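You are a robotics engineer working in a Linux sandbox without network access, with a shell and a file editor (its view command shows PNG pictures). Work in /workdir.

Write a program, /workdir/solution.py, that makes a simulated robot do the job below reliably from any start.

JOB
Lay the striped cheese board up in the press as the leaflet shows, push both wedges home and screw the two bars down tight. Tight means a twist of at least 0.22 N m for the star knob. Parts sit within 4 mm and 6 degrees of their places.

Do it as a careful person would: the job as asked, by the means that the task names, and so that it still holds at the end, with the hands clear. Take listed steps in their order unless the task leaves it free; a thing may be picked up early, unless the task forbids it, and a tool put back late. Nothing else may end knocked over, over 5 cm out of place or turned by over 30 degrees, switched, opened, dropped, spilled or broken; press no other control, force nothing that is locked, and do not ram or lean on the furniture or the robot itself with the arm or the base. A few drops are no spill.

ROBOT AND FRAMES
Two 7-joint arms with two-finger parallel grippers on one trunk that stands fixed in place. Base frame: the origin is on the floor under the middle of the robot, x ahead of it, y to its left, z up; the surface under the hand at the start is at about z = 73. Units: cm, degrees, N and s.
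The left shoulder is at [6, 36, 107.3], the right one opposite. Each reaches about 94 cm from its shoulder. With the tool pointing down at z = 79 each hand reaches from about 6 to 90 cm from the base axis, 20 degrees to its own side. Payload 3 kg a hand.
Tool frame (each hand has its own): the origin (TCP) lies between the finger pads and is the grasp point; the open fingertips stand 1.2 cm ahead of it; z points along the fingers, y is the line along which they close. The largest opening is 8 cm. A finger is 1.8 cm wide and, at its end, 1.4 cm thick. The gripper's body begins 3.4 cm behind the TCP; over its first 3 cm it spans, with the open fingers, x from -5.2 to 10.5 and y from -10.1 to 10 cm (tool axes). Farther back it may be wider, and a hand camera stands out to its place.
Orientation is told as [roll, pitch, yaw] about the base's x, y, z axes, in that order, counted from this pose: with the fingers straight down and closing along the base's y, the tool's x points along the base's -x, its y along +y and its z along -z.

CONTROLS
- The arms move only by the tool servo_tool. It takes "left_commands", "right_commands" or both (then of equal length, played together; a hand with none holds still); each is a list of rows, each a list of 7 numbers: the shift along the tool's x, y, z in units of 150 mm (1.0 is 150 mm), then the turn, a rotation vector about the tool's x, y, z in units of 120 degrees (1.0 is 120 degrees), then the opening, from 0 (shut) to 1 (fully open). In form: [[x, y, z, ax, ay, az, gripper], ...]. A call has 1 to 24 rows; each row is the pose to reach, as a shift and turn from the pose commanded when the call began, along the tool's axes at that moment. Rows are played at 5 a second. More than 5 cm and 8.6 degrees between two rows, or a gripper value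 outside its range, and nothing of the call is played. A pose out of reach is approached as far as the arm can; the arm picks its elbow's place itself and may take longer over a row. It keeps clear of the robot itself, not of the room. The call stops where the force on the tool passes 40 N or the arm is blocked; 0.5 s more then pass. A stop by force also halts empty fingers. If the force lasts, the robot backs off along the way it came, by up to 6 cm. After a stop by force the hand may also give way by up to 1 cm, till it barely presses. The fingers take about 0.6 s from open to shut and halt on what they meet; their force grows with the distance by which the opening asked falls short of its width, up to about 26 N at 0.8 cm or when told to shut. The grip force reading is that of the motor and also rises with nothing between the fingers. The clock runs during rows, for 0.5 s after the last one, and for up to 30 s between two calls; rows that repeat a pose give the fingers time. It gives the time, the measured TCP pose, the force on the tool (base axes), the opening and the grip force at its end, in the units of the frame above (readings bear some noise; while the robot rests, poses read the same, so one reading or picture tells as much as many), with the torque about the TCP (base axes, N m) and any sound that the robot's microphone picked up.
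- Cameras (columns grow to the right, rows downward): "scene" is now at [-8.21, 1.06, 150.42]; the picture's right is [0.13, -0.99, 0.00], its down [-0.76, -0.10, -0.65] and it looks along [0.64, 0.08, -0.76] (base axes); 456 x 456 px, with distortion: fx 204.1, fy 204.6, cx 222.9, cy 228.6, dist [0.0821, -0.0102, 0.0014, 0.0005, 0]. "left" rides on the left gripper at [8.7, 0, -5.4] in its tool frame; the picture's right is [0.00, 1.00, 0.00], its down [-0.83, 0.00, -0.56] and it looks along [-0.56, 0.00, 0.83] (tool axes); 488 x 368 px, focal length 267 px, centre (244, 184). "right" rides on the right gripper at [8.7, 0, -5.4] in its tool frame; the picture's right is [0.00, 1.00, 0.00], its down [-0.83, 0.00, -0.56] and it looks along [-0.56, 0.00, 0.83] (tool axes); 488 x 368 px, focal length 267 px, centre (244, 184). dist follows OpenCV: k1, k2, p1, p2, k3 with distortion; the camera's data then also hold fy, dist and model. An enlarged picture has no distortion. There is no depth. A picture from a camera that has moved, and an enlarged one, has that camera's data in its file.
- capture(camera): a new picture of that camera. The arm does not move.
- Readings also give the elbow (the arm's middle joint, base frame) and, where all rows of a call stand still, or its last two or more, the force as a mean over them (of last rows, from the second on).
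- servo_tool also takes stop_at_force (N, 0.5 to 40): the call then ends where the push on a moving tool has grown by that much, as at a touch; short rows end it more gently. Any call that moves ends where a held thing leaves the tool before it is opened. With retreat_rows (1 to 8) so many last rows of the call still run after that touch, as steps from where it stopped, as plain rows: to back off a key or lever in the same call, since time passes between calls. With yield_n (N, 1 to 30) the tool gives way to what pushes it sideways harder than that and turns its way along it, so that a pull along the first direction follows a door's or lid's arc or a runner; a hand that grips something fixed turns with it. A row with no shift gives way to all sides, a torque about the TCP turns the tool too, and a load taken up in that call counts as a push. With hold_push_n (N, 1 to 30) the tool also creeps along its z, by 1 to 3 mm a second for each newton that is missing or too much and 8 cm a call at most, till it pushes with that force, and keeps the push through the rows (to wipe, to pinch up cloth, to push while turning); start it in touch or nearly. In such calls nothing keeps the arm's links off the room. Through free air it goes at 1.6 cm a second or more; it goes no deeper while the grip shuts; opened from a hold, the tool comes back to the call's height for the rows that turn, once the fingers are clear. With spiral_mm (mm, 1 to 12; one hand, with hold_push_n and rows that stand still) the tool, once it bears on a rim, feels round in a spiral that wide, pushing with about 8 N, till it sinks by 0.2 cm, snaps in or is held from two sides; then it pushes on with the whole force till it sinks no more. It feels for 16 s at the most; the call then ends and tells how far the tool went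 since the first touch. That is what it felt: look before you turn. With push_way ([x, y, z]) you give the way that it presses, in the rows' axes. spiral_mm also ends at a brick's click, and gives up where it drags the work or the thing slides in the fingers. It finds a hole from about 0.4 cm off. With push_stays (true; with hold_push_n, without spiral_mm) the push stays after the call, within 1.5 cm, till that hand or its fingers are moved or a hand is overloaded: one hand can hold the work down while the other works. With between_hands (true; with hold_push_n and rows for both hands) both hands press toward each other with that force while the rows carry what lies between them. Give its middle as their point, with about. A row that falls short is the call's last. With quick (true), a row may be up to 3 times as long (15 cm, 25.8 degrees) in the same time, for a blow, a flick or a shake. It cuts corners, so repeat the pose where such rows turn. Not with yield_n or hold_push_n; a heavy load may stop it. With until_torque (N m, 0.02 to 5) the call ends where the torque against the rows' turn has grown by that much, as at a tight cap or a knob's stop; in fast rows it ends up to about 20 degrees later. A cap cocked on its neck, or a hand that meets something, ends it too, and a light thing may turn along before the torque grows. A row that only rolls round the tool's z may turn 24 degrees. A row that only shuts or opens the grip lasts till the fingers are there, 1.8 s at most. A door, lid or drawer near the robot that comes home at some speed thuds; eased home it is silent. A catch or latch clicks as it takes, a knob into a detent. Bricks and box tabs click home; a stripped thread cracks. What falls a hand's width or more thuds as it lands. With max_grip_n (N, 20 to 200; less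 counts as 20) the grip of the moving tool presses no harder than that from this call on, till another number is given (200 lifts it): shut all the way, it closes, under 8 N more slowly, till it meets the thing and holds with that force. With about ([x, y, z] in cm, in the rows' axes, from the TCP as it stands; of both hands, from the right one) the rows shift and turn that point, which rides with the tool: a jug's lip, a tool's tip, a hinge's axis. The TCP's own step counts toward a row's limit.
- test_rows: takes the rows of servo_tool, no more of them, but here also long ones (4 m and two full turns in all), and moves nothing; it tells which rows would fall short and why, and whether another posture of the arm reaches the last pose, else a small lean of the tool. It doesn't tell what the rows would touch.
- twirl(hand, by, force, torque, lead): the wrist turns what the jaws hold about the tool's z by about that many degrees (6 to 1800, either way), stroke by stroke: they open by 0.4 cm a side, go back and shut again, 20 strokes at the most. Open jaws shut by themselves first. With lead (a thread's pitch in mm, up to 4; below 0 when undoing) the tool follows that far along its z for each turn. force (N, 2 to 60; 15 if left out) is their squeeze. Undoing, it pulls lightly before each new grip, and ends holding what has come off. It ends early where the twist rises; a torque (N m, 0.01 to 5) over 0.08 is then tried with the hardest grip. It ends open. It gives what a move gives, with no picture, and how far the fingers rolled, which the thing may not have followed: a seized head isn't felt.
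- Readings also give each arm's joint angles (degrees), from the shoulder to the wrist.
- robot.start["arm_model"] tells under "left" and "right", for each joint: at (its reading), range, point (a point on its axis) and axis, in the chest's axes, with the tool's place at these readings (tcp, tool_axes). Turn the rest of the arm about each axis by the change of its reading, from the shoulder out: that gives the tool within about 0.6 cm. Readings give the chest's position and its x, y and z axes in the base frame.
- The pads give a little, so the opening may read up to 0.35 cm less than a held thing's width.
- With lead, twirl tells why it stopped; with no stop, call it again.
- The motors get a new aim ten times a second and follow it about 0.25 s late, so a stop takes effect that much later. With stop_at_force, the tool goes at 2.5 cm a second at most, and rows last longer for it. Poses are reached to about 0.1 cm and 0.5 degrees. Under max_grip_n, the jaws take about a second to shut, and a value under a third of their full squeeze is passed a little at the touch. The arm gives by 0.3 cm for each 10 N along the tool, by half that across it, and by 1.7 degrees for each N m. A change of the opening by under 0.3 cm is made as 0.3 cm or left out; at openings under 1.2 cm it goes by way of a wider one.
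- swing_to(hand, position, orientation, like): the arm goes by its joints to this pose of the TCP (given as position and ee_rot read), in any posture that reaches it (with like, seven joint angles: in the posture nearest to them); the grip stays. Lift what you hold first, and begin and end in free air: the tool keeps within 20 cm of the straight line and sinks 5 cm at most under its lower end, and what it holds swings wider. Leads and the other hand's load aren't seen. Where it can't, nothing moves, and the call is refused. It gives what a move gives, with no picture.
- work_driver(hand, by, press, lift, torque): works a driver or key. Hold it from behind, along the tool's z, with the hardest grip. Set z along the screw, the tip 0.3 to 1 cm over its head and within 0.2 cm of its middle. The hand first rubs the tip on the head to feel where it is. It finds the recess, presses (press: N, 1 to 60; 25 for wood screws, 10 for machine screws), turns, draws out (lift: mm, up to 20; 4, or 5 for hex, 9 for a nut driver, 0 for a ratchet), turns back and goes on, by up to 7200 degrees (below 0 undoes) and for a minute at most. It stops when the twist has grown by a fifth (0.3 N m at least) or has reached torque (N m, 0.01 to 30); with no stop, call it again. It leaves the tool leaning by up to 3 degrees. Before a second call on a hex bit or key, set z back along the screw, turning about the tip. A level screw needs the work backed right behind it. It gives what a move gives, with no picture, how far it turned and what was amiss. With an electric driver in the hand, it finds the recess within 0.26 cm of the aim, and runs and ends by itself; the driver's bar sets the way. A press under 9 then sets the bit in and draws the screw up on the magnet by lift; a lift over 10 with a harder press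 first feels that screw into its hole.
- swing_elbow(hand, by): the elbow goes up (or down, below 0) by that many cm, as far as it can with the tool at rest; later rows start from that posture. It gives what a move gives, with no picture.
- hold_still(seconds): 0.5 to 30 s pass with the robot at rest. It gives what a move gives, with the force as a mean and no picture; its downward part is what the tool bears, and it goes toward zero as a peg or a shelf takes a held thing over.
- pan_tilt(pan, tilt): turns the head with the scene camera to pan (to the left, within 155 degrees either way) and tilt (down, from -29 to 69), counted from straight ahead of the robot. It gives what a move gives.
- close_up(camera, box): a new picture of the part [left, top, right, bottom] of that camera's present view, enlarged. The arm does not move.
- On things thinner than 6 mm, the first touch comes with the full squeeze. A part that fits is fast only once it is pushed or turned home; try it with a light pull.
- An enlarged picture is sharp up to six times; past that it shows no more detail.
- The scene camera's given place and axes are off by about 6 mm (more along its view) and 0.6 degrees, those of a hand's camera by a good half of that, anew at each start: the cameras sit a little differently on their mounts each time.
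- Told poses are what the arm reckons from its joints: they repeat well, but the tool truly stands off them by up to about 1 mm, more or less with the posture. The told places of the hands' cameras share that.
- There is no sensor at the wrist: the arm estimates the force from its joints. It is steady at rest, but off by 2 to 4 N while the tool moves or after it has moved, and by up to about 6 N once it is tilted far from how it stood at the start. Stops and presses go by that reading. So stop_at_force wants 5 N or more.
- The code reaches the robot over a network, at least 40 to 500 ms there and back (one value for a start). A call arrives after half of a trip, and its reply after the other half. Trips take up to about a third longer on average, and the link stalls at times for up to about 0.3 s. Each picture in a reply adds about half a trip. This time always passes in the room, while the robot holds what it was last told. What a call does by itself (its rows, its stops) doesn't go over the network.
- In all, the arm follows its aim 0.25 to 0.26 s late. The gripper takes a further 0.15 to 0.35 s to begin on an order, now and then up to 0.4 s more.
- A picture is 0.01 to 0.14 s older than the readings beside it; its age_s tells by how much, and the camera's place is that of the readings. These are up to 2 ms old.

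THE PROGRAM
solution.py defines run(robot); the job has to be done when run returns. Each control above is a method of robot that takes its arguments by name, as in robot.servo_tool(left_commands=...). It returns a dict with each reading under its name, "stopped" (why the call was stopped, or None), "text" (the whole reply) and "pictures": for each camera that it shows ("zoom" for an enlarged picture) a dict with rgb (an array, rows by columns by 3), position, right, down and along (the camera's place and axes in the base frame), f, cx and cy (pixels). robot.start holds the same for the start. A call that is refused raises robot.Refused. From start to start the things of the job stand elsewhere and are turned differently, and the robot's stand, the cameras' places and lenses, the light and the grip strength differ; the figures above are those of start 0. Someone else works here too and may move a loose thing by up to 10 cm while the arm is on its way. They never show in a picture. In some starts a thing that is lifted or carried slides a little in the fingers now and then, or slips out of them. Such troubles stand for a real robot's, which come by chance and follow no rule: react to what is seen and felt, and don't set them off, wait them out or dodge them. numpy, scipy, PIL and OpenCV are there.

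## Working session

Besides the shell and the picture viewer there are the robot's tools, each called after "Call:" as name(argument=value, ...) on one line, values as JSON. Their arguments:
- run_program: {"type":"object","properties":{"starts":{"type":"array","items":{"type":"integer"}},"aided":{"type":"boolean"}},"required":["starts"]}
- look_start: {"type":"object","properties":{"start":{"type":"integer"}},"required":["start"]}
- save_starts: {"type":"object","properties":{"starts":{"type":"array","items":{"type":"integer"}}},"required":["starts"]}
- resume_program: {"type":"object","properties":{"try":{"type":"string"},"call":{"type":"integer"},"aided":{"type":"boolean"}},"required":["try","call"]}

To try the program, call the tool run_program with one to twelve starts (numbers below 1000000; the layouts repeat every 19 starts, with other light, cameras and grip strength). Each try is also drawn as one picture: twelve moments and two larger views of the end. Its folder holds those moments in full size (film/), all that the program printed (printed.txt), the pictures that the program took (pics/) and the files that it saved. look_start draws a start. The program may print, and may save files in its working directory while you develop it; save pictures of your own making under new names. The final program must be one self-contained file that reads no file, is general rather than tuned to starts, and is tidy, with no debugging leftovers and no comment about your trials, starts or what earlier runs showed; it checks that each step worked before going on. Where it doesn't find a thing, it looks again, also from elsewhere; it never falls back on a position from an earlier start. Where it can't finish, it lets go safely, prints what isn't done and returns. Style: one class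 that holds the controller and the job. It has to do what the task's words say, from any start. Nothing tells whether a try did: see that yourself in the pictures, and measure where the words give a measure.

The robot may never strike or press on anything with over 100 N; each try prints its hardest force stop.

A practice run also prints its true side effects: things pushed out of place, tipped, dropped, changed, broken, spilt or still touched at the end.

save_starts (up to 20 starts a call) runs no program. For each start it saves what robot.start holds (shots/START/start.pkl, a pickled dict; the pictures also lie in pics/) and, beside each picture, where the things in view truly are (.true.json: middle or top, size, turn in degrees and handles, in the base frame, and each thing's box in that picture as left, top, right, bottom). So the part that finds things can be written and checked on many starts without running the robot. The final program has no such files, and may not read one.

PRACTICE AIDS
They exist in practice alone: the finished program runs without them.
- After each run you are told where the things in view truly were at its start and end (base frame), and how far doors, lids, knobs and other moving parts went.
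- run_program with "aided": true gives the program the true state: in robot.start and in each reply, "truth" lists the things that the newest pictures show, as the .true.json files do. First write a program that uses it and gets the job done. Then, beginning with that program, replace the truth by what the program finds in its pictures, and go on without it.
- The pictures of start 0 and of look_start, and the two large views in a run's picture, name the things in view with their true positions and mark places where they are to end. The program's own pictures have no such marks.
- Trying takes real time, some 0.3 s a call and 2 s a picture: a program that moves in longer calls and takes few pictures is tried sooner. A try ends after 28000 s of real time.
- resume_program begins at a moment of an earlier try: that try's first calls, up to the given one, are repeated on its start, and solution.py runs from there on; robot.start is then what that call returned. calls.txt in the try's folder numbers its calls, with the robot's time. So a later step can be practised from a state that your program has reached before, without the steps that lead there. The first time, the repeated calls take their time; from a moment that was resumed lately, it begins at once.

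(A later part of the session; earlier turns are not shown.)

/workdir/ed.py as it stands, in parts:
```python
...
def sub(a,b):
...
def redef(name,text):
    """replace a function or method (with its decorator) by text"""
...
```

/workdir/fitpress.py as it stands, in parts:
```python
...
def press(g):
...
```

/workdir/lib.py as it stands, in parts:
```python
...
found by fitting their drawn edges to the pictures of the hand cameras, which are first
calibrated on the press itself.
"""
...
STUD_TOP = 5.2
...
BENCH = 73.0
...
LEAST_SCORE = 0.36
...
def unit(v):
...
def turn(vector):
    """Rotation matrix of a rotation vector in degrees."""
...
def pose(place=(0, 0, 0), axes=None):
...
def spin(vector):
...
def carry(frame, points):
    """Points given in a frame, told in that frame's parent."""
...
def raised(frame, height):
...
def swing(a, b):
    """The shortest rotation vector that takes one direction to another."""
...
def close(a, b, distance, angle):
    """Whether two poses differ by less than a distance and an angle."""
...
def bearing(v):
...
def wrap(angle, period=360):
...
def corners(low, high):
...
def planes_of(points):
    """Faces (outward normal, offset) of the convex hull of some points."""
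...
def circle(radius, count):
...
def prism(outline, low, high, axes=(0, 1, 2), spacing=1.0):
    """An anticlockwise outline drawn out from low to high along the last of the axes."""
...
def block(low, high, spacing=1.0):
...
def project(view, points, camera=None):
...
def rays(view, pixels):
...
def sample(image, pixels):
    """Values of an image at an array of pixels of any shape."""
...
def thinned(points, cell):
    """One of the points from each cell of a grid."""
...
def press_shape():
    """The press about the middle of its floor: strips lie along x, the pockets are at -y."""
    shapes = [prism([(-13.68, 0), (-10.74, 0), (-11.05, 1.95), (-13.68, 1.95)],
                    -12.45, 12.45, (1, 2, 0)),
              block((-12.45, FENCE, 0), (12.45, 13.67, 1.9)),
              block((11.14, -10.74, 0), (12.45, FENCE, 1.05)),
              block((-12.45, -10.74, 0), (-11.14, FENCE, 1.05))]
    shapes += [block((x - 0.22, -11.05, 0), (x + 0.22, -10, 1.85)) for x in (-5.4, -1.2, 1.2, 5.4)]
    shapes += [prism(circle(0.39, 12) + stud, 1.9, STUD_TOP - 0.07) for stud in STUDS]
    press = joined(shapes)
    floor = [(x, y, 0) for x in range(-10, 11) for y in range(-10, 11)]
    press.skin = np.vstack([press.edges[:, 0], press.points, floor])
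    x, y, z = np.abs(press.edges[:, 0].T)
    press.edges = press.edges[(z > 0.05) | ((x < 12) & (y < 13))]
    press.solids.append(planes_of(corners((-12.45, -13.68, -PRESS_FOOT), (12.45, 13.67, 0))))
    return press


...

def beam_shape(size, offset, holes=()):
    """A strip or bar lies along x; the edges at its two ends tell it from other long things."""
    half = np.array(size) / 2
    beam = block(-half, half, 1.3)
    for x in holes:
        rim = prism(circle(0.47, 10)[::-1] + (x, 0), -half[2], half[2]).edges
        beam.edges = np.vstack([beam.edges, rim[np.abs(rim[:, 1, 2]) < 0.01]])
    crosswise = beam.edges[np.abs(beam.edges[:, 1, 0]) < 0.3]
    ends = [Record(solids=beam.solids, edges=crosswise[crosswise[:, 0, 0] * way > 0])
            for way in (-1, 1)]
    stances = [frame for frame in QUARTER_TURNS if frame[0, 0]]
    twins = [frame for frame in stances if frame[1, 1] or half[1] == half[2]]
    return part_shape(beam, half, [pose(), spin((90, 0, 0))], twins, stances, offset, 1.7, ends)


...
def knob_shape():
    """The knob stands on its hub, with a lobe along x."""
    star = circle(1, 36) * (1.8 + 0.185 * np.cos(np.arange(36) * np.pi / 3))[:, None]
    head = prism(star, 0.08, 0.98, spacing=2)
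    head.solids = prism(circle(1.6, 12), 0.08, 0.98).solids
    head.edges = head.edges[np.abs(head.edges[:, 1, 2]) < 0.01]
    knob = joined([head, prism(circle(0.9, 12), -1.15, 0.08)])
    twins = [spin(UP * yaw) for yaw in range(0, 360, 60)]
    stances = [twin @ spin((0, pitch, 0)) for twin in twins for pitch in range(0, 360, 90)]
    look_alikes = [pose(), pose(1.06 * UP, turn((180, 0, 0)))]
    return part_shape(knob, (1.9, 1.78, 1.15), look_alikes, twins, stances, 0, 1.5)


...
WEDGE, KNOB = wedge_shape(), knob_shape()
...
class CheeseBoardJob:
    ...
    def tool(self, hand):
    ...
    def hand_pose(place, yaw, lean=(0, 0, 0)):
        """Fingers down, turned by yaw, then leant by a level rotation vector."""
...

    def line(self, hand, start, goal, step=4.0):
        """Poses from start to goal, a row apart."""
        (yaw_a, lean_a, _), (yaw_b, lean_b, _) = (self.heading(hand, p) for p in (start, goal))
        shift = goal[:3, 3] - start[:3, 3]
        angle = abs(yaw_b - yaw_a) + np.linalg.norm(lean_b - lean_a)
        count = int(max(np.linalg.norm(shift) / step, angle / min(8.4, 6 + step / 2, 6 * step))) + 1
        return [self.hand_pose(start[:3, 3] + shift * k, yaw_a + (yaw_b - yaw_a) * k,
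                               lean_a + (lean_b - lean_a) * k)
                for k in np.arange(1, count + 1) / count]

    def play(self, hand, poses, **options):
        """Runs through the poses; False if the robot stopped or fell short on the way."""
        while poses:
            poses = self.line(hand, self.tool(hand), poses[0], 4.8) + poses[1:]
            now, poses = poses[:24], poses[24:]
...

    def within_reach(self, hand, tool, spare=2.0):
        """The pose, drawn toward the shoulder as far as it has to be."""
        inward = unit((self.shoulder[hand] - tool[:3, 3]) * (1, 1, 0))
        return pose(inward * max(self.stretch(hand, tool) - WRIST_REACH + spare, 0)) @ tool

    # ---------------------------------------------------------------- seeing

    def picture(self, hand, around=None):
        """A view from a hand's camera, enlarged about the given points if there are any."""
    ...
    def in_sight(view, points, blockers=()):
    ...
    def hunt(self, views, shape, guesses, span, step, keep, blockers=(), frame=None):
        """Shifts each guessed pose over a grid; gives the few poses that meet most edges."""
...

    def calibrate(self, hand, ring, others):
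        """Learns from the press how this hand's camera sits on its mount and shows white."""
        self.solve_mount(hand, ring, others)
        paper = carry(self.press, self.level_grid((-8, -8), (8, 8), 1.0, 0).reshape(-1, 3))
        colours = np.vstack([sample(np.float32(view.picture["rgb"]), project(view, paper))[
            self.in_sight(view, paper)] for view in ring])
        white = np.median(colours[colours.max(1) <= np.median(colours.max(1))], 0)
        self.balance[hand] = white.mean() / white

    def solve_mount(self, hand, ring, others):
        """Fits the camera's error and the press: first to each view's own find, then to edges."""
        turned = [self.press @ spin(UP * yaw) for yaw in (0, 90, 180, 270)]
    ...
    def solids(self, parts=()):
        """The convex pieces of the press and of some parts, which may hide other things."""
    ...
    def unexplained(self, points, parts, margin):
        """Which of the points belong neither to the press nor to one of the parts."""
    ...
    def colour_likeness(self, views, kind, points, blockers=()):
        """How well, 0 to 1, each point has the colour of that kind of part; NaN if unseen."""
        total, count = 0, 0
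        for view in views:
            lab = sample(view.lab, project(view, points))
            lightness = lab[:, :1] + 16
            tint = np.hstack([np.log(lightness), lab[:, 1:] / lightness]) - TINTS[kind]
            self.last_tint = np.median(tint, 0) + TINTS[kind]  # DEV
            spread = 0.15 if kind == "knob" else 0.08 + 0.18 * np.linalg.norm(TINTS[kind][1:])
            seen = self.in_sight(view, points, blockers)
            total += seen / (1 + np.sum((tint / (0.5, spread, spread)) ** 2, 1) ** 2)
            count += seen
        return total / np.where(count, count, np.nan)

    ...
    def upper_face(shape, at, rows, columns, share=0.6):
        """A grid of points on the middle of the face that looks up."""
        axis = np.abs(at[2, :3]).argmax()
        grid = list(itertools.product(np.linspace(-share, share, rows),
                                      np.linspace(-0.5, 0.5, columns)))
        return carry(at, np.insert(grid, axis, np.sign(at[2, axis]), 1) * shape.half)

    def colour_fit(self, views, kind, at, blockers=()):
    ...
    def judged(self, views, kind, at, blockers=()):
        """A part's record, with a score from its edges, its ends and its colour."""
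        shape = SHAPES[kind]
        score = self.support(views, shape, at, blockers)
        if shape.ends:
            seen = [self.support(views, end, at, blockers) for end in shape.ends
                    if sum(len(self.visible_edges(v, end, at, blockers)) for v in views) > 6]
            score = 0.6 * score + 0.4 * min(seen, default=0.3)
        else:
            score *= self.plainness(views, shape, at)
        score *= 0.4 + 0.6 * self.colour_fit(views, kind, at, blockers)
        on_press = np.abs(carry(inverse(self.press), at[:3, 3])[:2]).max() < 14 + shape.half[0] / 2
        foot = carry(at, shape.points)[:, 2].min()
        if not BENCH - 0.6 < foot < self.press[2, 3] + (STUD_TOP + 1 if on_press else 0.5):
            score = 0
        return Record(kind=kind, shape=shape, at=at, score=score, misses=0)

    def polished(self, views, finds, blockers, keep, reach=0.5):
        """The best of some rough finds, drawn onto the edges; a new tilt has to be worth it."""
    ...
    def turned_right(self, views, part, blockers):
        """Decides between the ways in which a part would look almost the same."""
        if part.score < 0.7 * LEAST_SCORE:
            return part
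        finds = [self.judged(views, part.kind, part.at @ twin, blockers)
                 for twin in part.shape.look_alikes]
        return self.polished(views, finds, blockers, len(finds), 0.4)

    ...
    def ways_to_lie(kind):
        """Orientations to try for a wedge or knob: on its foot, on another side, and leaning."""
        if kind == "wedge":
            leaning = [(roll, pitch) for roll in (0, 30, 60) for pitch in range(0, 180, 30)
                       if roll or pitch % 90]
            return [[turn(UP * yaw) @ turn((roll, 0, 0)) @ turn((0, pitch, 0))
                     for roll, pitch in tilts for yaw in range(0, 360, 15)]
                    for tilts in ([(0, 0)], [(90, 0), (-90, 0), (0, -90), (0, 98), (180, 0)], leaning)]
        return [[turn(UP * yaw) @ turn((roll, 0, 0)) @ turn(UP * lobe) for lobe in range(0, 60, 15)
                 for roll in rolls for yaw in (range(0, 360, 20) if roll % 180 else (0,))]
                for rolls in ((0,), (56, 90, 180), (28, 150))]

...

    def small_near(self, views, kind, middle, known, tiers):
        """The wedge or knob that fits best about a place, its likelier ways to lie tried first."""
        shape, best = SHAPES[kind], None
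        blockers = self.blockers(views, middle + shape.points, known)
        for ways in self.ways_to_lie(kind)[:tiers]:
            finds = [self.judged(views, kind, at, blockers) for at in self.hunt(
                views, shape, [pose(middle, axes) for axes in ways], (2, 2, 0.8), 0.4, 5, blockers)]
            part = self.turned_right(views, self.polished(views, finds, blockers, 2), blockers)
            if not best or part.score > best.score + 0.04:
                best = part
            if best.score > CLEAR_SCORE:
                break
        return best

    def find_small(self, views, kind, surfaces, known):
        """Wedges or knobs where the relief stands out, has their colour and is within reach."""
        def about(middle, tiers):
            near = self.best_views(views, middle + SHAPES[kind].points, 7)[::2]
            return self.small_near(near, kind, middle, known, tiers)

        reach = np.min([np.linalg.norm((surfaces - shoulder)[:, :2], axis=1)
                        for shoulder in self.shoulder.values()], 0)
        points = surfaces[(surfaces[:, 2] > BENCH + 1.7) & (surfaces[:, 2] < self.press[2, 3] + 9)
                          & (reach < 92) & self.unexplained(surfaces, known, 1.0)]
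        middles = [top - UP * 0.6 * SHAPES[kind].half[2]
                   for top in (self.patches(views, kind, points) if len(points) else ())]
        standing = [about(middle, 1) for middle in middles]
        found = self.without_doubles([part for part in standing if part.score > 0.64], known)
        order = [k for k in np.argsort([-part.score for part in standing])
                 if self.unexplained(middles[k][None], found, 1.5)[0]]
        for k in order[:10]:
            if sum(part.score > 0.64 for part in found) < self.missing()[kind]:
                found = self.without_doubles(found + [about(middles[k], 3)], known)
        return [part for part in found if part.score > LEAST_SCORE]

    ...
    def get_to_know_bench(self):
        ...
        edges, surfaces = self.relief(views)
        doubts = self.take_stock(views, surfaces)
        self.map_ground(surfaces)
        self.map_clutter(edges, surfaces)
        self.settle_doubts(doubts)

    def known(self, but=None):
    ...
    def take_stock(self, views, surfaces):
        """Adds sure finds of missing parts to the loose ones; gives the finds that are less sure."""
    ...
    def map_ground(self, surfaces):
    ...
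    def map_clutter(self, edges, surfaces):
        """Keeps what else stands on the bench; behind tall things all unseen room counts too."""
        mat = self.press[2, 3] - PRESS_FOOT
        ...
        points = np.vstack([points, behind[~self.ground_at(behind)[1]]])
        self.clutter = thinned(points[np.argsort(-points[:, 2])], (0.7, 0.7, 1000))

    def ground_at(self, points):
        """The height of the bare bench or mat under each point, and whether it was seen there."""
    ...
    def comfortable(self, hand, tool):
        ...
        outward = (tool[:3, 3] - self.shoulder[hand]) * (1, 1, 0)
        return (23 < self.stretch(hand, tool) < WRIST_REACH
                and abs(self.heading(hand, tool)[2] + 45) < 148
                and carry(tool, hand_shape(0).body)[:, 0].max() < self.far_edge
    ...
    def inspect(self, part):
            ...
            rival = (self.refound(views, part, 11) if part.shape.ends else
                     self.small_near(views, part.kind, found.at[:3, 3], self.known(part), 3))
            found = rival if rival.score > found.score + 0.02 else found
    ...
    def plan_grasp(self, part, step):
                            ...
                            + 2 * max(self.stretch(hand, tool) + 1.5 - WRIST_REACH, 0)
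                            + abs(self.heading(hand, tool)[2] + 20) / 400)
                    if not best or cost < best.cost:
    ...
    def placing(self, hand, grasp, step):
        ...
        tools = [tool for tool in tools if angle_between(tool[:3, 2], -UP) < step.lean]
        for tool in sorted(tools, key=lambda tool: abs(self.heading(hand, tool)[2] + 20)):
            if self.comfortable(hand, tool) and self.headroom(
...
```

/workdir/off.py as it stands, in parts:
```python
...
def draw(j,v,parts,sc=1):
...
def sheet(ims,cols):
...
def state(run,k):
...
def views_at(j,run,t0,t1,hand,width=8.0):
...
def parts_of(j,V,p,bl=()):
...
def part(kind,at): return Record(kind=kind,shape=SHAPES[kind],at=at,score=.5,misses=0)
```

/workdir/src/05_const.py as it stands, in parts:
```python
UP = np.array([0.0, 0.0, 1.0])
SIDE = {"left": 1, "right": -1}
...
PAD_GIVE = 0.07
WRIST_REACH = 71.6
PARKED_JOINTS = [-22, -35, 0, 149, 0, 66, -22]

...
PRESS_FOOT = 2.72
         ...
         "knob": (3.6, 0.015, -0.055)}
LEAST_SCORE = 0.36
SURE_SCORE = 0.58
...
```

View /workdir/m.png

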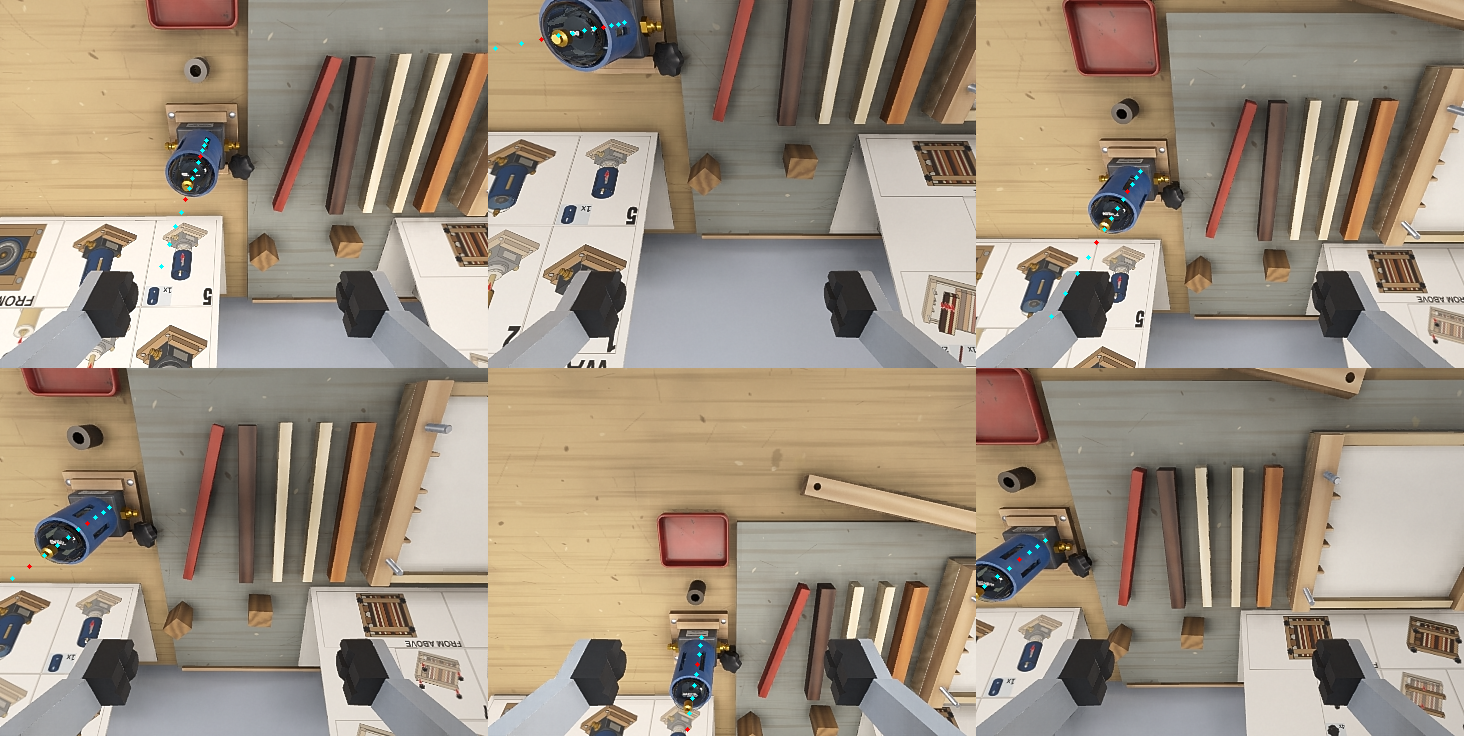

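```bash
cd /workdir && cp -r src src_ctx4 && cat > p1.py <<'E'
from ed import *
# --- yaw unwinding by the real last joint
redef('heading','''
    def heading(self, hand, tool, near=MID_ROLL):
        """A pose's yaw, unwound as the last joint has to take it, its lean and that joint."""
        lean = swing(-UP, tool[:3, 2])
        yaw = bearing(-turn(-lean) @ tool[:3, 0])
        outward = bearing(tool[:3, 3] - 20.7 * tool[:3, 2] - self.shoulder[hand])
        joint = wrap(SIDE[hand] * (yaw - outward) - near) + near
        return outward + SIDE[hand] * joint, lean, joint

    def winding(self, hand, tool):
        """How far a pose takes the last joint from the middle of its range."""
        return abs(self.heading(hand, tool)[2] - MID_ROLL)
''')
redef('line','''
    def line(self, hand, start, goal, step=4.0):
        """Poses from start to goal, a row apart; a wide turn goes the way the last joint can."""
        roll = self.reading[hand + "_joint angles"][6]
        yaw_a, lean_a, joint = self.heading(hand, start, roll)
        slight = close(start, goal, 10, 30)
        yaw_b, lean_b, _ = self.heading(hand, goal, joint if slight else MID_ROLL)
        shift = goal[:3, 3] - start[:3, 3]
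        angle = abs(yaw_b - yaw_a) + np.linalg.norm(lean_b - lean_a)
        count = 1 + int(max(np.linalg.norm(shift) / step, angle / min(8.4, 6 + step / 2, 6 * step)))
        return [self.hand_pose(start[:3, 3] + shift * k, yaw_a + (yaw_b - yaw_a) * k,
                               lean_a + (lean_b - lean_a) * k)
                for k in np.arange(1, count + 1) / count]
''')
sub('''        slight = close(start, goal, 10, 30)
        yaw_b, lean_b, _ = self.heading(hand, goal, joint if slight else MID_ROLL)
        shift = goal[:3, 3] - start[:3, 3]
''','''        shift = goal[:3, 3] - start[:3, 3]
        slight = close(raised(start, shift[2]), goal, 15, 30)
        yaw_b, lean_b, _ = self.heading(hand, goal, joint if slight else MID_ROLL)
''')
sub('PARKED_JOINTS =','MID_ROLL = -45\nPARKED_JOINTS =')
sub('abs(self.heading(hand, tool)[2] + 45) < 148','self.winding(hand, tool) < 148')
sub('abs(self.heading(hand, tool)[2] + 20) / 400','self.winding(hand, tool) / 400')
sub('sorted(tools, key=lambda tool: abs(self.heading(hand, tool)[2] + 20))','sorted(tools, key=lambda tool: self.winding(hand, tool))')
redef('within_reach','''
    def within_reach(self, hand, tool, spare=2.0):
        """The pose, moved toward the shoulder or away from it as far as it has to be."""
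        inward = unit((self.shoulder[hand] - tool[:3, 3]) * (1, 1, 0))
        stretch = self.stretch(hand, tool)
        return pose(inward * (stretch - np.clip(stretch, FOLDED + spare, WRIST_REACH - spare))) @ tool
''')
sub('WRIST_REACH = 71.6','FOLDED, WRIST_REACH = 23.5, 71.6')
sub('23 < self.stretch','FOLDED < self.stretch')
# --- colours
redef('calibrate','''
    def calibrate(self, hand, ring, others):
        """Learns from the press how this hand's camera sits on its mount and shows colours."""
        self.solve_mount(hand, ring, others)
        rails = carry(self.press, [(x, y, 1.9) for x in range(-6, 7) for y in (-12.4, 12.4)]
                      + [(x, y, 1.05) for y in range(-8, 9, 2) for x in (-11.8, 11.8)])
        colours = np.vstack([sample(np.float32(view.picture["rgb"]), project(view, rails))[
            self.in_sight(view, rails)] for view in ring + others])
        wood = np.median(colours, 0)
        self.balance[hand] = RAIL_COLOUR / wood * wood.mean() / RAIL_COLOUR.mean()
''')
s=open('src/05_const.py').read(); a=s.index('TINTS ='); b=s.index('LEAST_SCORE')
open('src/05_const.py','w').write(s[:a]+'''TINTS = {"brown": (3.9, 0.15, 0.19), "orange": (4.27, 0.27, 0.49), "cream": (4.62, 0.0, 0.14),
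         "red": (4.08, 0.59, 0.41), "bar": (4.47, 0.07, 0.27), "wedge": (4.19, 0.14, 0.39),
         "knob": (3.6, 0.02, -0.01)}
RAIL_COLOUR = np.array([207.0, 180.0, 142.0])
'''+s[b:])
sub('0.08 + 0.18 * np.linalg.norm','0.09 + 0.16 * np.linalg.norm')
# --- press base
sub('''    press.skin = np.vstack([press.edges[:, 0], press.points, floor])''','''    base = block((-12.7, -14.7, -PRESS_FOOT), (12.7, 14.7, 0))
    press.skin = np.vstack([press.edges[:, 0], press.points, floor, base.edges[:, 0]])''')
sub('''    press.solids.append(planes_of(corners((-12.45, -13.68, -PRESS_FOOT), (12.45, 13.67, 0))))''','''    press.solids += base.solids''')
sub('''        self.clutter = thinned(points[np.argsort(-points[:, 2])], (0.7, 0.7, 1000))''','''        points[:, 2] += np.clip(1.2 * (points[:, 2] - mat - 7), 0, 4)
        self.clutter = thinned(points[np.argsort(-points[:, 2])], (0.7, 0.7, 1000))''')
sub('"""Keeps what else stands on the bench; behind tall things all unseen room counts too."""','"""Keeps what else stands on the bench, with the unseen room behind and over tall things."""')
# --- knob model
sub('''    for x in holes:
        rim = prism(circle(0.47, 10)[::-1] + (x, 0), -half[2], half[2]).edges
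        beam.edges = np.vstack([beam.edges, rim[np.abs(rim[:, 1, 2]) < 0.01]])
''','''    beam.edges = np.vstack([beam.edges] + [bore(0.47, x, z) for x in holes for z in half[2] * np.r_[-1, 1]])
''')
sub('''def beam_shape(''','''def bore(radius, x, z):
    """Edge samples round the mouth of a hole in the upper or lower face of a part."""
    edges = prism(circle(radius, 10)[::-1] + (x, 0), -abs(z), abs(z)).edges
    return edges[np.isclose(edges[:, 0, 2], z)]


def beam_shape(''')
sub('''    twins = [spin(UP * yaw) for yaw in range(0, 360, 60)]
    stances = [twin @ spin((0, pitch, 0)) for twin in twins for pitch in range(0, 360, 90)]
''','''    knob.edges = np.vstack([knob.edges, bore(0.39, 0, -1.15)])
    twins = [spin(UP * yaw) for yaw in range(0, 360, 60)]
    stances = [spin(UP * yaw) @ spin((0, pitch, 0)) for pitch in range(0, 360, 90)
               for yaw in range(0, 360, 30 if pitch % 180 else 60)]
''')
E
python3 p1.py; cat >> off.py <<'E'
def rebalance(j):
    for h in j.balance: j.balance[h]=j.balance[h]*np.array([1.036,1.004,.96])
    return j
E
cat > t36.py <<'E'
from off import *
ims=[]
for run,k,t0,t1,h,c in [(10,18,1762,1769,'left',(91.24,34.68,74.36)),(10,18,1810,1819,'right',(40,-25.9,73.2)),(1,16,1740,1747,'right',(67,-22.05,74.35)),(1,16,1840,1848,'right',(60.9,-25.24,74.3)),(18,18,2540,2547.5,'left',(56.7,17.13,74.35)),(9,18,2020,2027,'left',(95,37.4,75)),(1,16,1640,1655,'right',(73.18,-38.52,75.3)),(6,18,1579,1584,'right',(52.9,-20.6,75.3)),(17,18,1740,1747,'left',(91,52.8,75.3)),(11,15,1643,1648.5,'right',(72.26,-39.6,75.1))]:
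    run='runs/021_start%d'%run; j=rebalance(state(run,k)); V=views_at(j,run,t0,t1,h)[-2:]
    p=j.small_near(V,'knob',np.array(c),j.seated,3); bl=j.solids(j.seated); parts_of(j,V,p,bl)
    q=j.polished(V,[j.judged(V,'knob',p.at@KNOB.look_alikes[1],bl)],bl,1,.4); print('     ',end=''); parts_of(j,V,q,bl)
    for v in V:
        u=(project(v,p.at[:3,3])*1.5).astype(int); im=cv2.copyMakeBorder(draw(j,v,[p],1.5),130,130,130,130,0); ims.append(im[u[1]:u[1]+260,u[0]:u[0]+260])
sheet(ims,7)
E
python3 t36.py
```

```text
knob [91.24 34.68 74.36] [-0. -0.  1.] score 0.55 sup 0.70 [] col 0.75 [ 3.26  0.   -0.01] plain 0.91
     knob [91.24 34.68 75.41] [ 0.  0. -1.] score 0.29 sup 0.71 [] col 0.55 [3.4  0.01 0.01] plain 0.56
knob [ 40.05 -25.89  72.48] [-0. -0.  1.] score 0.00 sup 0.34 [] col 0.70 [3.71 0.02 0.04] plain 0.18
     knob [ 40.08 -25.86  73.75] [-0. -0. -1.] score 0.01 sup 0.38 [] col 0.60 [3.9  0.03 0.05] plain 0.04
knob [ 66.99 -22.05  74.32] [-0.  0.  1.] score 0.36 sup 0.69 [] col 0.83 [3.68 0.02 0.  ] plain 0.58
     knob [ 66.99 -22.05  75.38] [ 0. -0. -1.] score 0.29 sup 0.69 [] col 0.76 [3.53 0.01 0.  ] plain 0.49
knob [ 60.89 -25.31  74.98] [-0.26  0.79  0.56] score 0.25 sup 0.37 [] col 0.70 [4.16 0.   0.08] plain 0.82
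     knob [ 60.62 -24.5   75.62] [ 0.24 -0.79 -0.56] score 0.18 sup 0.30 [] col 0.78 [3.9  0.02 0.01] plain 0.67
knob [56.77 17.28 74.02] [-0.06  0.05  1.  ] score 0.28 sup 0.47 [] col 0.80 [3.62 0.01 0.01] plain 0.67
     knob [56.77 17.29 75.04] [ 0.05 -0.05 -1.  ] score 0.20 sup 0.40 [] col 0.78 [3.63 0.01 0.01] plain 0.57
knob [94.69 37.81 74.22] [-0.  0.  1.] score 0.31 sup 0.32 [] col 0.93 [ 3.58 -0.   -0.02] plain 0.99
     knob [94.75 37.87 75.24] [ 0. -0. -1.] score 0.26 sup 0.29 [] col 0.86 [ 3.78 -0.   -0.02] plain 0.96
knob [ 73.18 -38.52  75.32] [-0.  0.  1.] score 0.62 sup 0.65 [] col 0.94 [ 3.77  0.02 -0.01] plain 1.00
     knob [ 73.18 -38.52  76.38] [ 0. -0. -1.] score 0.38 sup 0.42 [] col 0.88 [ 3.67  0.02 -0.01] plain 0.97
knob [ 52.91 -20.58  75.33] [-0.  0.  1.] score 0.74 sup 0.76 [] col 0.95 [ 3.79  0.03 -0.02] plain 1.00
     knob [ 52.91 -20.58  76.39] [ 0. -0. -1.] score 0.40 sup 0.49 [] col 0.75 [3.91 0.02 0.02] plain 0.95
knob [91.02 52.8  75.36] [-0. -0.  1.] score 0.69 sup 0.70 [] col 0.98 [ 3.46  0.01 -0.03] plain 1.00
     knob [91.03 52.8  76.42] [ 0.  0. -1.] score 0.36 sup 0.45 [] col 0.70 [ 3.8  -0.01  0.06] plain 0.98
knob [ 70.52 -40.48  75.36] [-0.62  0.78  0.  ] score 0.31 sup 0.48 [] col 0.63 [3.51 0.03 0.02] plain 0.83
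     knob [ 69.83 -39.68  75.33] [ 0.63 -0.78  0.  ] score 0.25 sup 0.44 [] col 0.46 [3.55 0.02 0.02] plain 0.84
```

View /workdir/m.png

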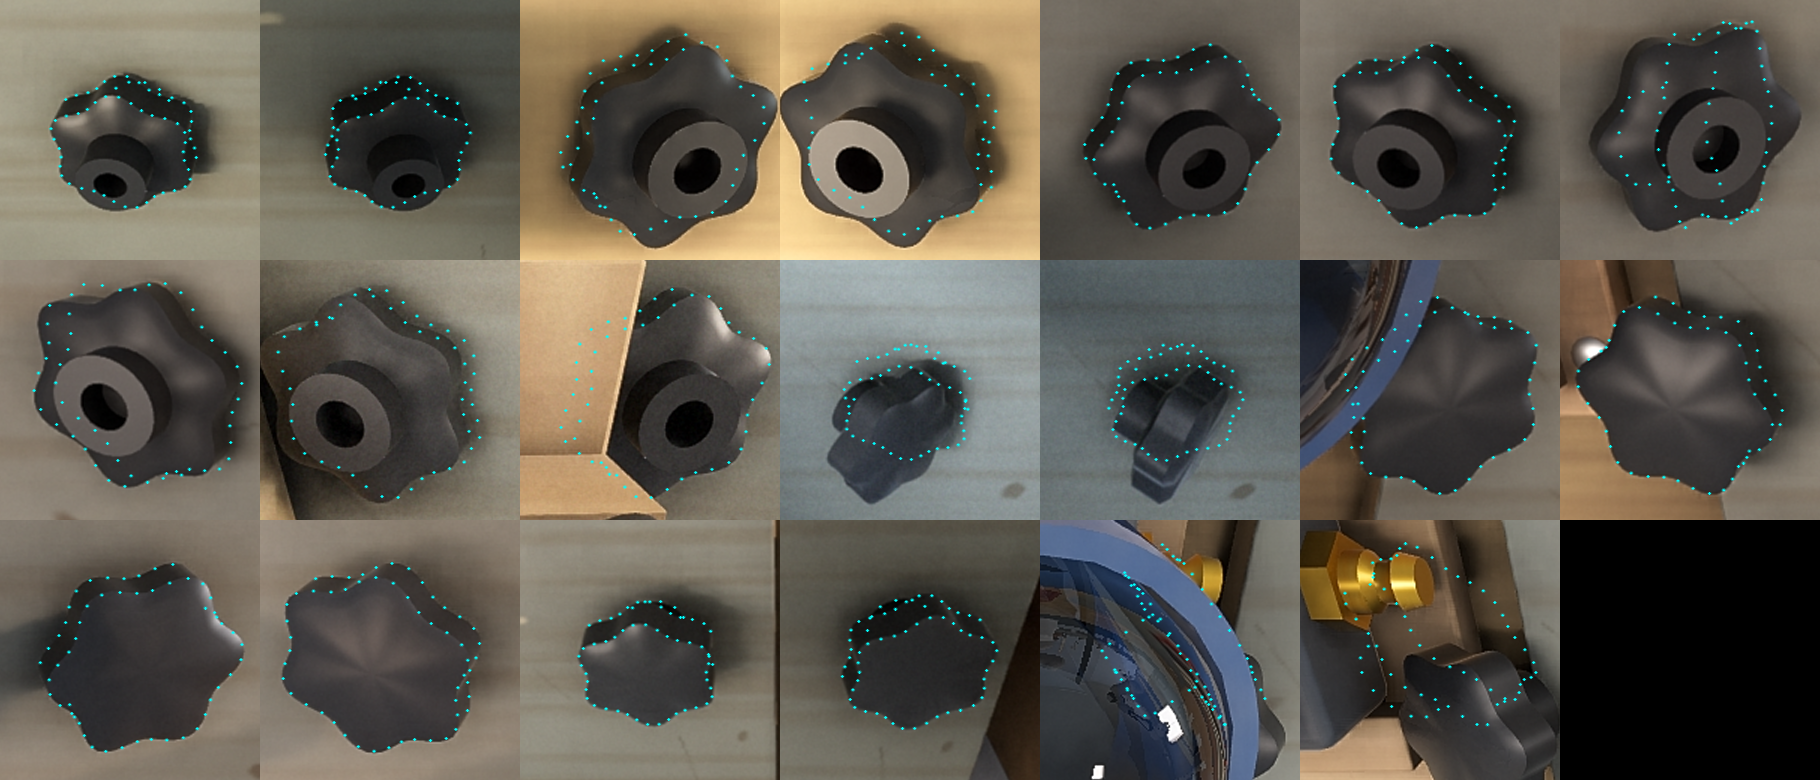

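```bash
cd /workdir && cat > p2.py <<'E'
from ed import *
sub('''        """A grid of points on the middle of the face that looks up."""
        axis = np.abs(at[2, :3]).argmax()
''','''        """A grid of points on the middle of the face that looks up, or a ring round its bore."""
        if shape is KNOB and at[2, 2] < -0.7:
            return carry(at, np.insert(circle(0.65, rows * columns), 2, -shape.half[2], 1))
        axis = np.abs(at[2, :3]).argmax()
''')
sub('''        return carry(at, np.insert(grid, axis, np.sign(at[2, axis]), 1) * shape.half)
''','''        if shape is KNOB and axis < 2:
            return carry(at, np.insert(grid, 2, 0.5, 1) * shape.half)
        return carry(at, np.insert(grid, axis, np.sign(at[2, axis]), 1) * shape.half)
''')
sub('''        foot = carry(at, shape.points)[:, 2].min()
        if not BENCH - 0.6 < foot < self.press[2, 3] + (STUD_TOP + 1 if on_press else 0.5):
            score = 0
''','''        foot = min(carry(at, shape.points), key=lambda point: point[2])
        ground = np.percentile(self.ground[self.ground_tree.query(foot[:2], 16)[1], 2], 25)
        score *= np.interp(foot[2] - ground, (-1.8, -0.4), (0, 1))
        score *= foot[2] < self.press[2, 3] + (STUD_TOP + 1 if on_press else 0.5)
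''')
sub('for rolls in ((0,), (56, 90, 180), (28, 150))]','for rolls in ((0,), (180,), (56, 90), (28, 150))]')
sub('def small_near(self, views, kind, middle, known, tiers):','def small_near(self, views, kind, middle, known, tiers=None):')
sub('''        blockers = self.blockers(views, middle + shape.points, known)
''','''        middle = np.r_[middle[:2], max(middle[2], self.ground_at(middle[None])[0][0] + 1.2)]
        blockers = self.blockers(views, middle + shape.points, known)
''')
sub('self.known(part), 3))','self.known(part)))')
sub('def about(middle, tiers):','def about(middle, tiers=None):')
sub('about(middles[k], 3)','about(middles[k])')
sub('''        points = surfaces[(surfaces[:, 2] > BENCH + 1.7) & (surfaces[:, 2] < self.press[2, 3] + 9)
                          & (reach < 92) & self.unexplained(surfaces, known, 1.0)]''','''        points = surfaces[(surfaces[:, 2] > np.minimum(self.ground_at(surfaces)[0], BENCH + 1) + 0.7)
                          & (surfaces[:, 2] < self.press[2, 3] + 9) & (reach < 94)
                          & self.unexplained(surfaces, known, 0.8)]''')
sub('''        doubts = self.take_stock(views, surfaces)
        self.map_ground(surfaces)''','''        self.map_ground(surfaces)
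        doubts = self.take_stock(views, surfaces)
        self.map_ground(surfaces)''')
sub('''        if part.score < 0.7 * LEAST_SCORE:
            return part''','''        if part.score < (0.7 if part.shape.ends else 0.4) * LEAST_SCORE:
            return part''')
E
python3 p2.py; python3 t36.py
```

```text
knob [91.24 34.68 75.41] [ 0.  0. -1.] score 0.71 sup 0.71 [] col 0.98 [ 3.45  0.   -0.02] plain 1.00
     knob [91.24 34.68 74.36] [-0. -0.  1.] score 0.42 sup 0.70 [] col 0.75 [ 3.26  0.   -0.01] plain 0.91
knob [ 40.02 -25.93  74.23] [ 0. -0. -1.] score 0.52 sup 0.74 [] col 0.49 [4.36 0.03 0.06] plain 1.00
     knob [ 40.02 -25.93  73.17] [-0.  0.  1.] score 0.04 sup 0.75 [] col 0.68 [4.01 0.03 0.05] plain 0.10
knob [ 66.99 -22.05  75.38] [ 0.  0. -1.] score 0.69 sup 0.69 [] col 0.99 [ 3.75  0.02 -0.01] plain 1.00
     knob [ 66.99 -22.05  74.32] [-0. -0.  1.] score 0.19 sup 0.69 [] col 0.83 [3.68 0.02 0.  ] plain 0.58
knob [ 60.91 -25.25  75.32] [ 0.  0. -1.] score 0.62 sup 0.71 [] col 0.80 [4.04 0.02 0.01] plain 1.00
     knob [ 60.91 -25.24  74.26] [-0.  0.  1.] score 0.11 sup 0.69 [] col 0.88 [3.83 0.02 0.01] plain 0.36
knob [56.71 17.14 75.39] [ 0.  0. -1.] score 0.65 sup 0.68 [] col 0.93 [3.65 0.01 0.  ] plain 1.00
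     knob [56.7  17.14 74.33] [-0.  0.  1.] score 0.18 sup 0.68 [] col 0.88 [3.65 0.01 0.01] plain 0.53
knob [94.47 37.9  75.59] [ 0. -0. -1.] score 0.23 sup 0.25 [] col 0.84 [ 3.78 -0.01 -0.02] plain 1.00
     knob [94.47 37.93 74.51] [-0.  0.  1.] score 0.16 sup 0.31 [] col 0.91 [ 3.63 -0.   -0.01] plain 0.98
knob [ 73.18 -38.52  75.32] [-0.  0.  1.] score 0.62 sup 0.65 [] col 0.94 [ 3.77  0.02 -0.01] plain 1.00
     knob [ 73.18 -38.52  76.38] [ 0. -0. -1.] score 0.42 sup 0.42 [] col 0.98 [ 3.65  0.02 -0.02] plain 1.00
knob [ 52.91 -20.58  75.33] [-0.  0.  1.] score 0.74 sup 0.76 [] col 0.95 [ 3.79  0.03 -0.02] plain 1.00
     knob [ 52.91 -20.58  76.39] [ 0. -0. -1.] score 0.49 sup 0.49 [] col 0.98 [ 3.7   0.02 -0.04] plain 1.00
knob [91.02 52.8  75.36] [-0. -0.  1.] score 0.69 sup 0.70 [] col 0.98 [ 3.46  0.   -0.03] plain 1.00
     knob [91.02 52.8  76.42] [ 0.  0. -1.] score 0.38 sup 0.45 [] col 0.74 [ 3.54 -0.   -0.02] plain 0.98
knob [ 71.03 -40.05  75.78] [-0.58  0.81  0.03] score 0.26 sup 0.47 [] col 0.30 [3.57 0.03 0.03] plain 0.95
     knob [ 70.42 -39.2   75.81] [ 0.58 -0.81 -0.03] score 0.18 sup 0.38 [] col 0.36 [3.68 0.02 0.02] plain 0.78
```

```bash
cd /workdir && cat > t37.py <<'E'
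from off import *
run='runs/021_start9'; j=rebalance(state(run,18)); V=views_at(j,run,2020,2027,'left')[-2:]
def tri(pairs):
    A=np.zeros((3,3));b=np.zeros(3)
    for v,px in pairs:
        d=rays(v,np.array(px,float)*v.lab.shape[1]/440); M=np.eye(3)-np.outer(d,d); A+=M; b+=M@v.camera[:3,3]
    return np.linalg.solve(A,b)
c=tri([(V[0],(205,1168-996)),(V[1],(641-440,1166-996))]); print(c, j.ground_at(c[None]))
R=[]
for roll in (56,73,90,107):
  ways=[pose(c,turn(UP*y)@turn((roll,0,0))@turn(UP*l)) for y in range(0,360,20) for l in range(0,60,15)]
  for at in j.hunt(V,KNOB,ways,(2,2,.8),.4,5):
    a=j.judged(V,'knob',at); p=j.polished(V,[a],(),1); R.append(p); print(roll,at[:3,3],at[:3,2],'%.2f'%a.score,end=' -> '); parts_of(j,V,p)
p=max(R,key=lambda p:p.score); ims=[]
for v in V:
    u=(project(v,p.at[:3,3])*3).astype(int); ims.append(draw(j,v,[p],3)[u[1]-200:u[1]+200,u[0]-200:u[0]+200])
sheet(ims,2)
E
python3 t37.py | cut -c1-150
```

```text
[94.3  37.52 76.3 ] (array([74.39]), array([ True]))
56 [92.7  38.32 77.1 ] [0.28 0.78 0.56] 0.21 -> knob [92.77 38.15 77.24] [0.21 0.8  0.56] score 0.28 sup 0.35 [] col 0.65 [ 4.13 -0.03  0.06] plain 1.
56 [93.9  37.92 77.1 ] [0.28 0.78 0.56] 0.21 -> knob [93.95 37.93 77.05] [0.2  0.8  0.56] score 0.25 sup 0.33 [] col 0.60 [ 4.17 -0.03  0.06] plain 1.
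56 [96.3  36.32 77.1 ] [ 0.72 -0.41  0.56] 0.11 -> knob [96.49 36.18 77.03] [ 0.68 -0.47  0.56] score 0.15 sup 0.26 [] col 0.29 [ 4.14 -0.03  0.07] pl
56 [96.3  36.72 77.1 ] [ 0.82 -0.14  0.56] 0.11 -> knob [96.32 36.52 77.17] [ 0.79 -0.26  0.56] score 0.13 sup 0.22 [] col 0.30 [ 4.13 -0.03  0.07] pl
56 [93.5  37.92 77.1 ] [0.28 0.78 0.56] 0.25 -> knob [93.58 37.96 77.02] [0.27 0.78 0.56] score 0.27 sup 0.34 [] col 0.63 [ 4.14 -0.03  0.06] plain 1.
73 [94.7  37.92 75.5 ] [-0.83 -0.48  0.29] 0.18 -> knob [95.07 37.9  75.34] [-0.83 -0.48  0.29] score 0.21 sup 0.30 [] col 0.92 [ 3.58 -0.01 -0.02] pl
73 [96.3  36.72 77.1 ] [ 0.94 -0.17  0.29] 0.13 -> knob [96.46 36.65 77.03] [ 0.93 -0.22  0.29] score 0.14 sup 0.24 [] col 0.27 [ 4.16 -0.03  0.07] pl
73 [94.7  37.92 75.5 ] [-0.94 -0.17  0.29] 0.19 -> knob [94.74 37.92 75.59] [-0.93 -0.24  0.29] score 0.25 sup 0.32 [] col 0.88 [ 3.67 -0.01 -0.01] pl
73 [95.1  37.92 75.5 ] [-0.94 -0.17  0.29] 0.22 -> knob [95.02 37.88 75.51] [-0.95 -0.14  0.29] score 0.24 sup 0.30 [] col 0.89 [ 3.59 -0.01 -0.01] pl
73 [94.7  37.92 75.5 ] [-0.83 -0.48  0.29] 0.20 -> knob [94.62 37.94 75.64] [-0.87 -0.41  0.29] score 0.26 sup 0.31 [] col 0.90 [ 3.6  -0.01 -0.01] pl
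90 [96.3  39.52 77.1 ] [-0.98 -0.17  0.  ] 0.12 -> knob [96.62 39.53 76.96] [-0.98 -0.19 -0.  ] score 0.13 sup 0.25 [] col 0.20 [ 4.19 -0.03  0.07] pl
90 [94.7  37.92 75.5 ] [-0.98 -0.17  0.  ] 0.15 -> knob [95.24 37.85 75.02] [-0.98 -0.18  0.  ] score 0.08 sup 0.29 [] col 0.90 [ 3.58  0.   -0.01] pl
90 [95.1  38.72 75.5 ] [-0.64 -0.77  0.  ] 0.17 -> knob [95.11 38.62 75.74] [-0.6  -0.79 -0.11] score 0.22 sup 0.26 [] col 0.92 [ 3.66 -0.   -0.02] pl
90 [94.7  37.92 75.5 ] [-0.98 -0.17  0.  ] 0.15 -> knob [94.99 37.9  75.32] [-0.99 -0.16  0.  ] score 0.15 sup 0.28 [] col 0.91 [ 3.58 -0.   -0.01] pl
90 [95.9  39.52 77.1 ] [-0.87 -0.5   0.  ] 0.08 -> knob [95.74 39.59 77.3 ] [-0.79 -0.61  0.  ] score 0.10 sup 0.20 [] col 0.19 [ 4.19 -0.03  0.07] pl
107 [96.3  39.52 77.1 ] [-0.83 -0.48 -0.29] 0.11 -> knob [96.31 39.5  77.15] [-0.81 -0.51 -0.29] score 0.12 sup 0.24 [] col 0.19 [ 4.2  -0.03  0.07] p
107 [96.3  39.52 77.1 ] [-0.83 -0.48 -0.29] 0.11 -> knob [96.4  39.5  77.04] [-0.83 -0.47 -0.29] score 0.11 sup 0.22 [] col 0.19 [ 4.2  -0.03  0.07] p
107 [95.9  39.12 77.1 ] [-0.61 -0.73 -0.29] 0.11 -> knob [95.66 39.17 77.35] [-0.56 -0.77 -0.29] score 0.13 sup 0.24 [] col 0.20 [ 4.2  -0.03  0.06] p
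107 [96.3  39.52 77.1 ] [-0.94 -0.17 -0.29] 0.10 -> knob [96.51 39.49 77.05] [-0.94 -0.15 -0.29] score 0.11 sup 0.21 [] col 0.19 [ 4.19 -0.03  0.07] p
107 [96.3  39.52 77.1 ] [-0.94 -0.17 -0.29] 0.10 -> knob [96.62 39.47 76.93] [-0.94 -0.17 -0.29] score 0.12 sup 0.23 [] col 0.19 [ 4.2  -0.03  0.07] p
```

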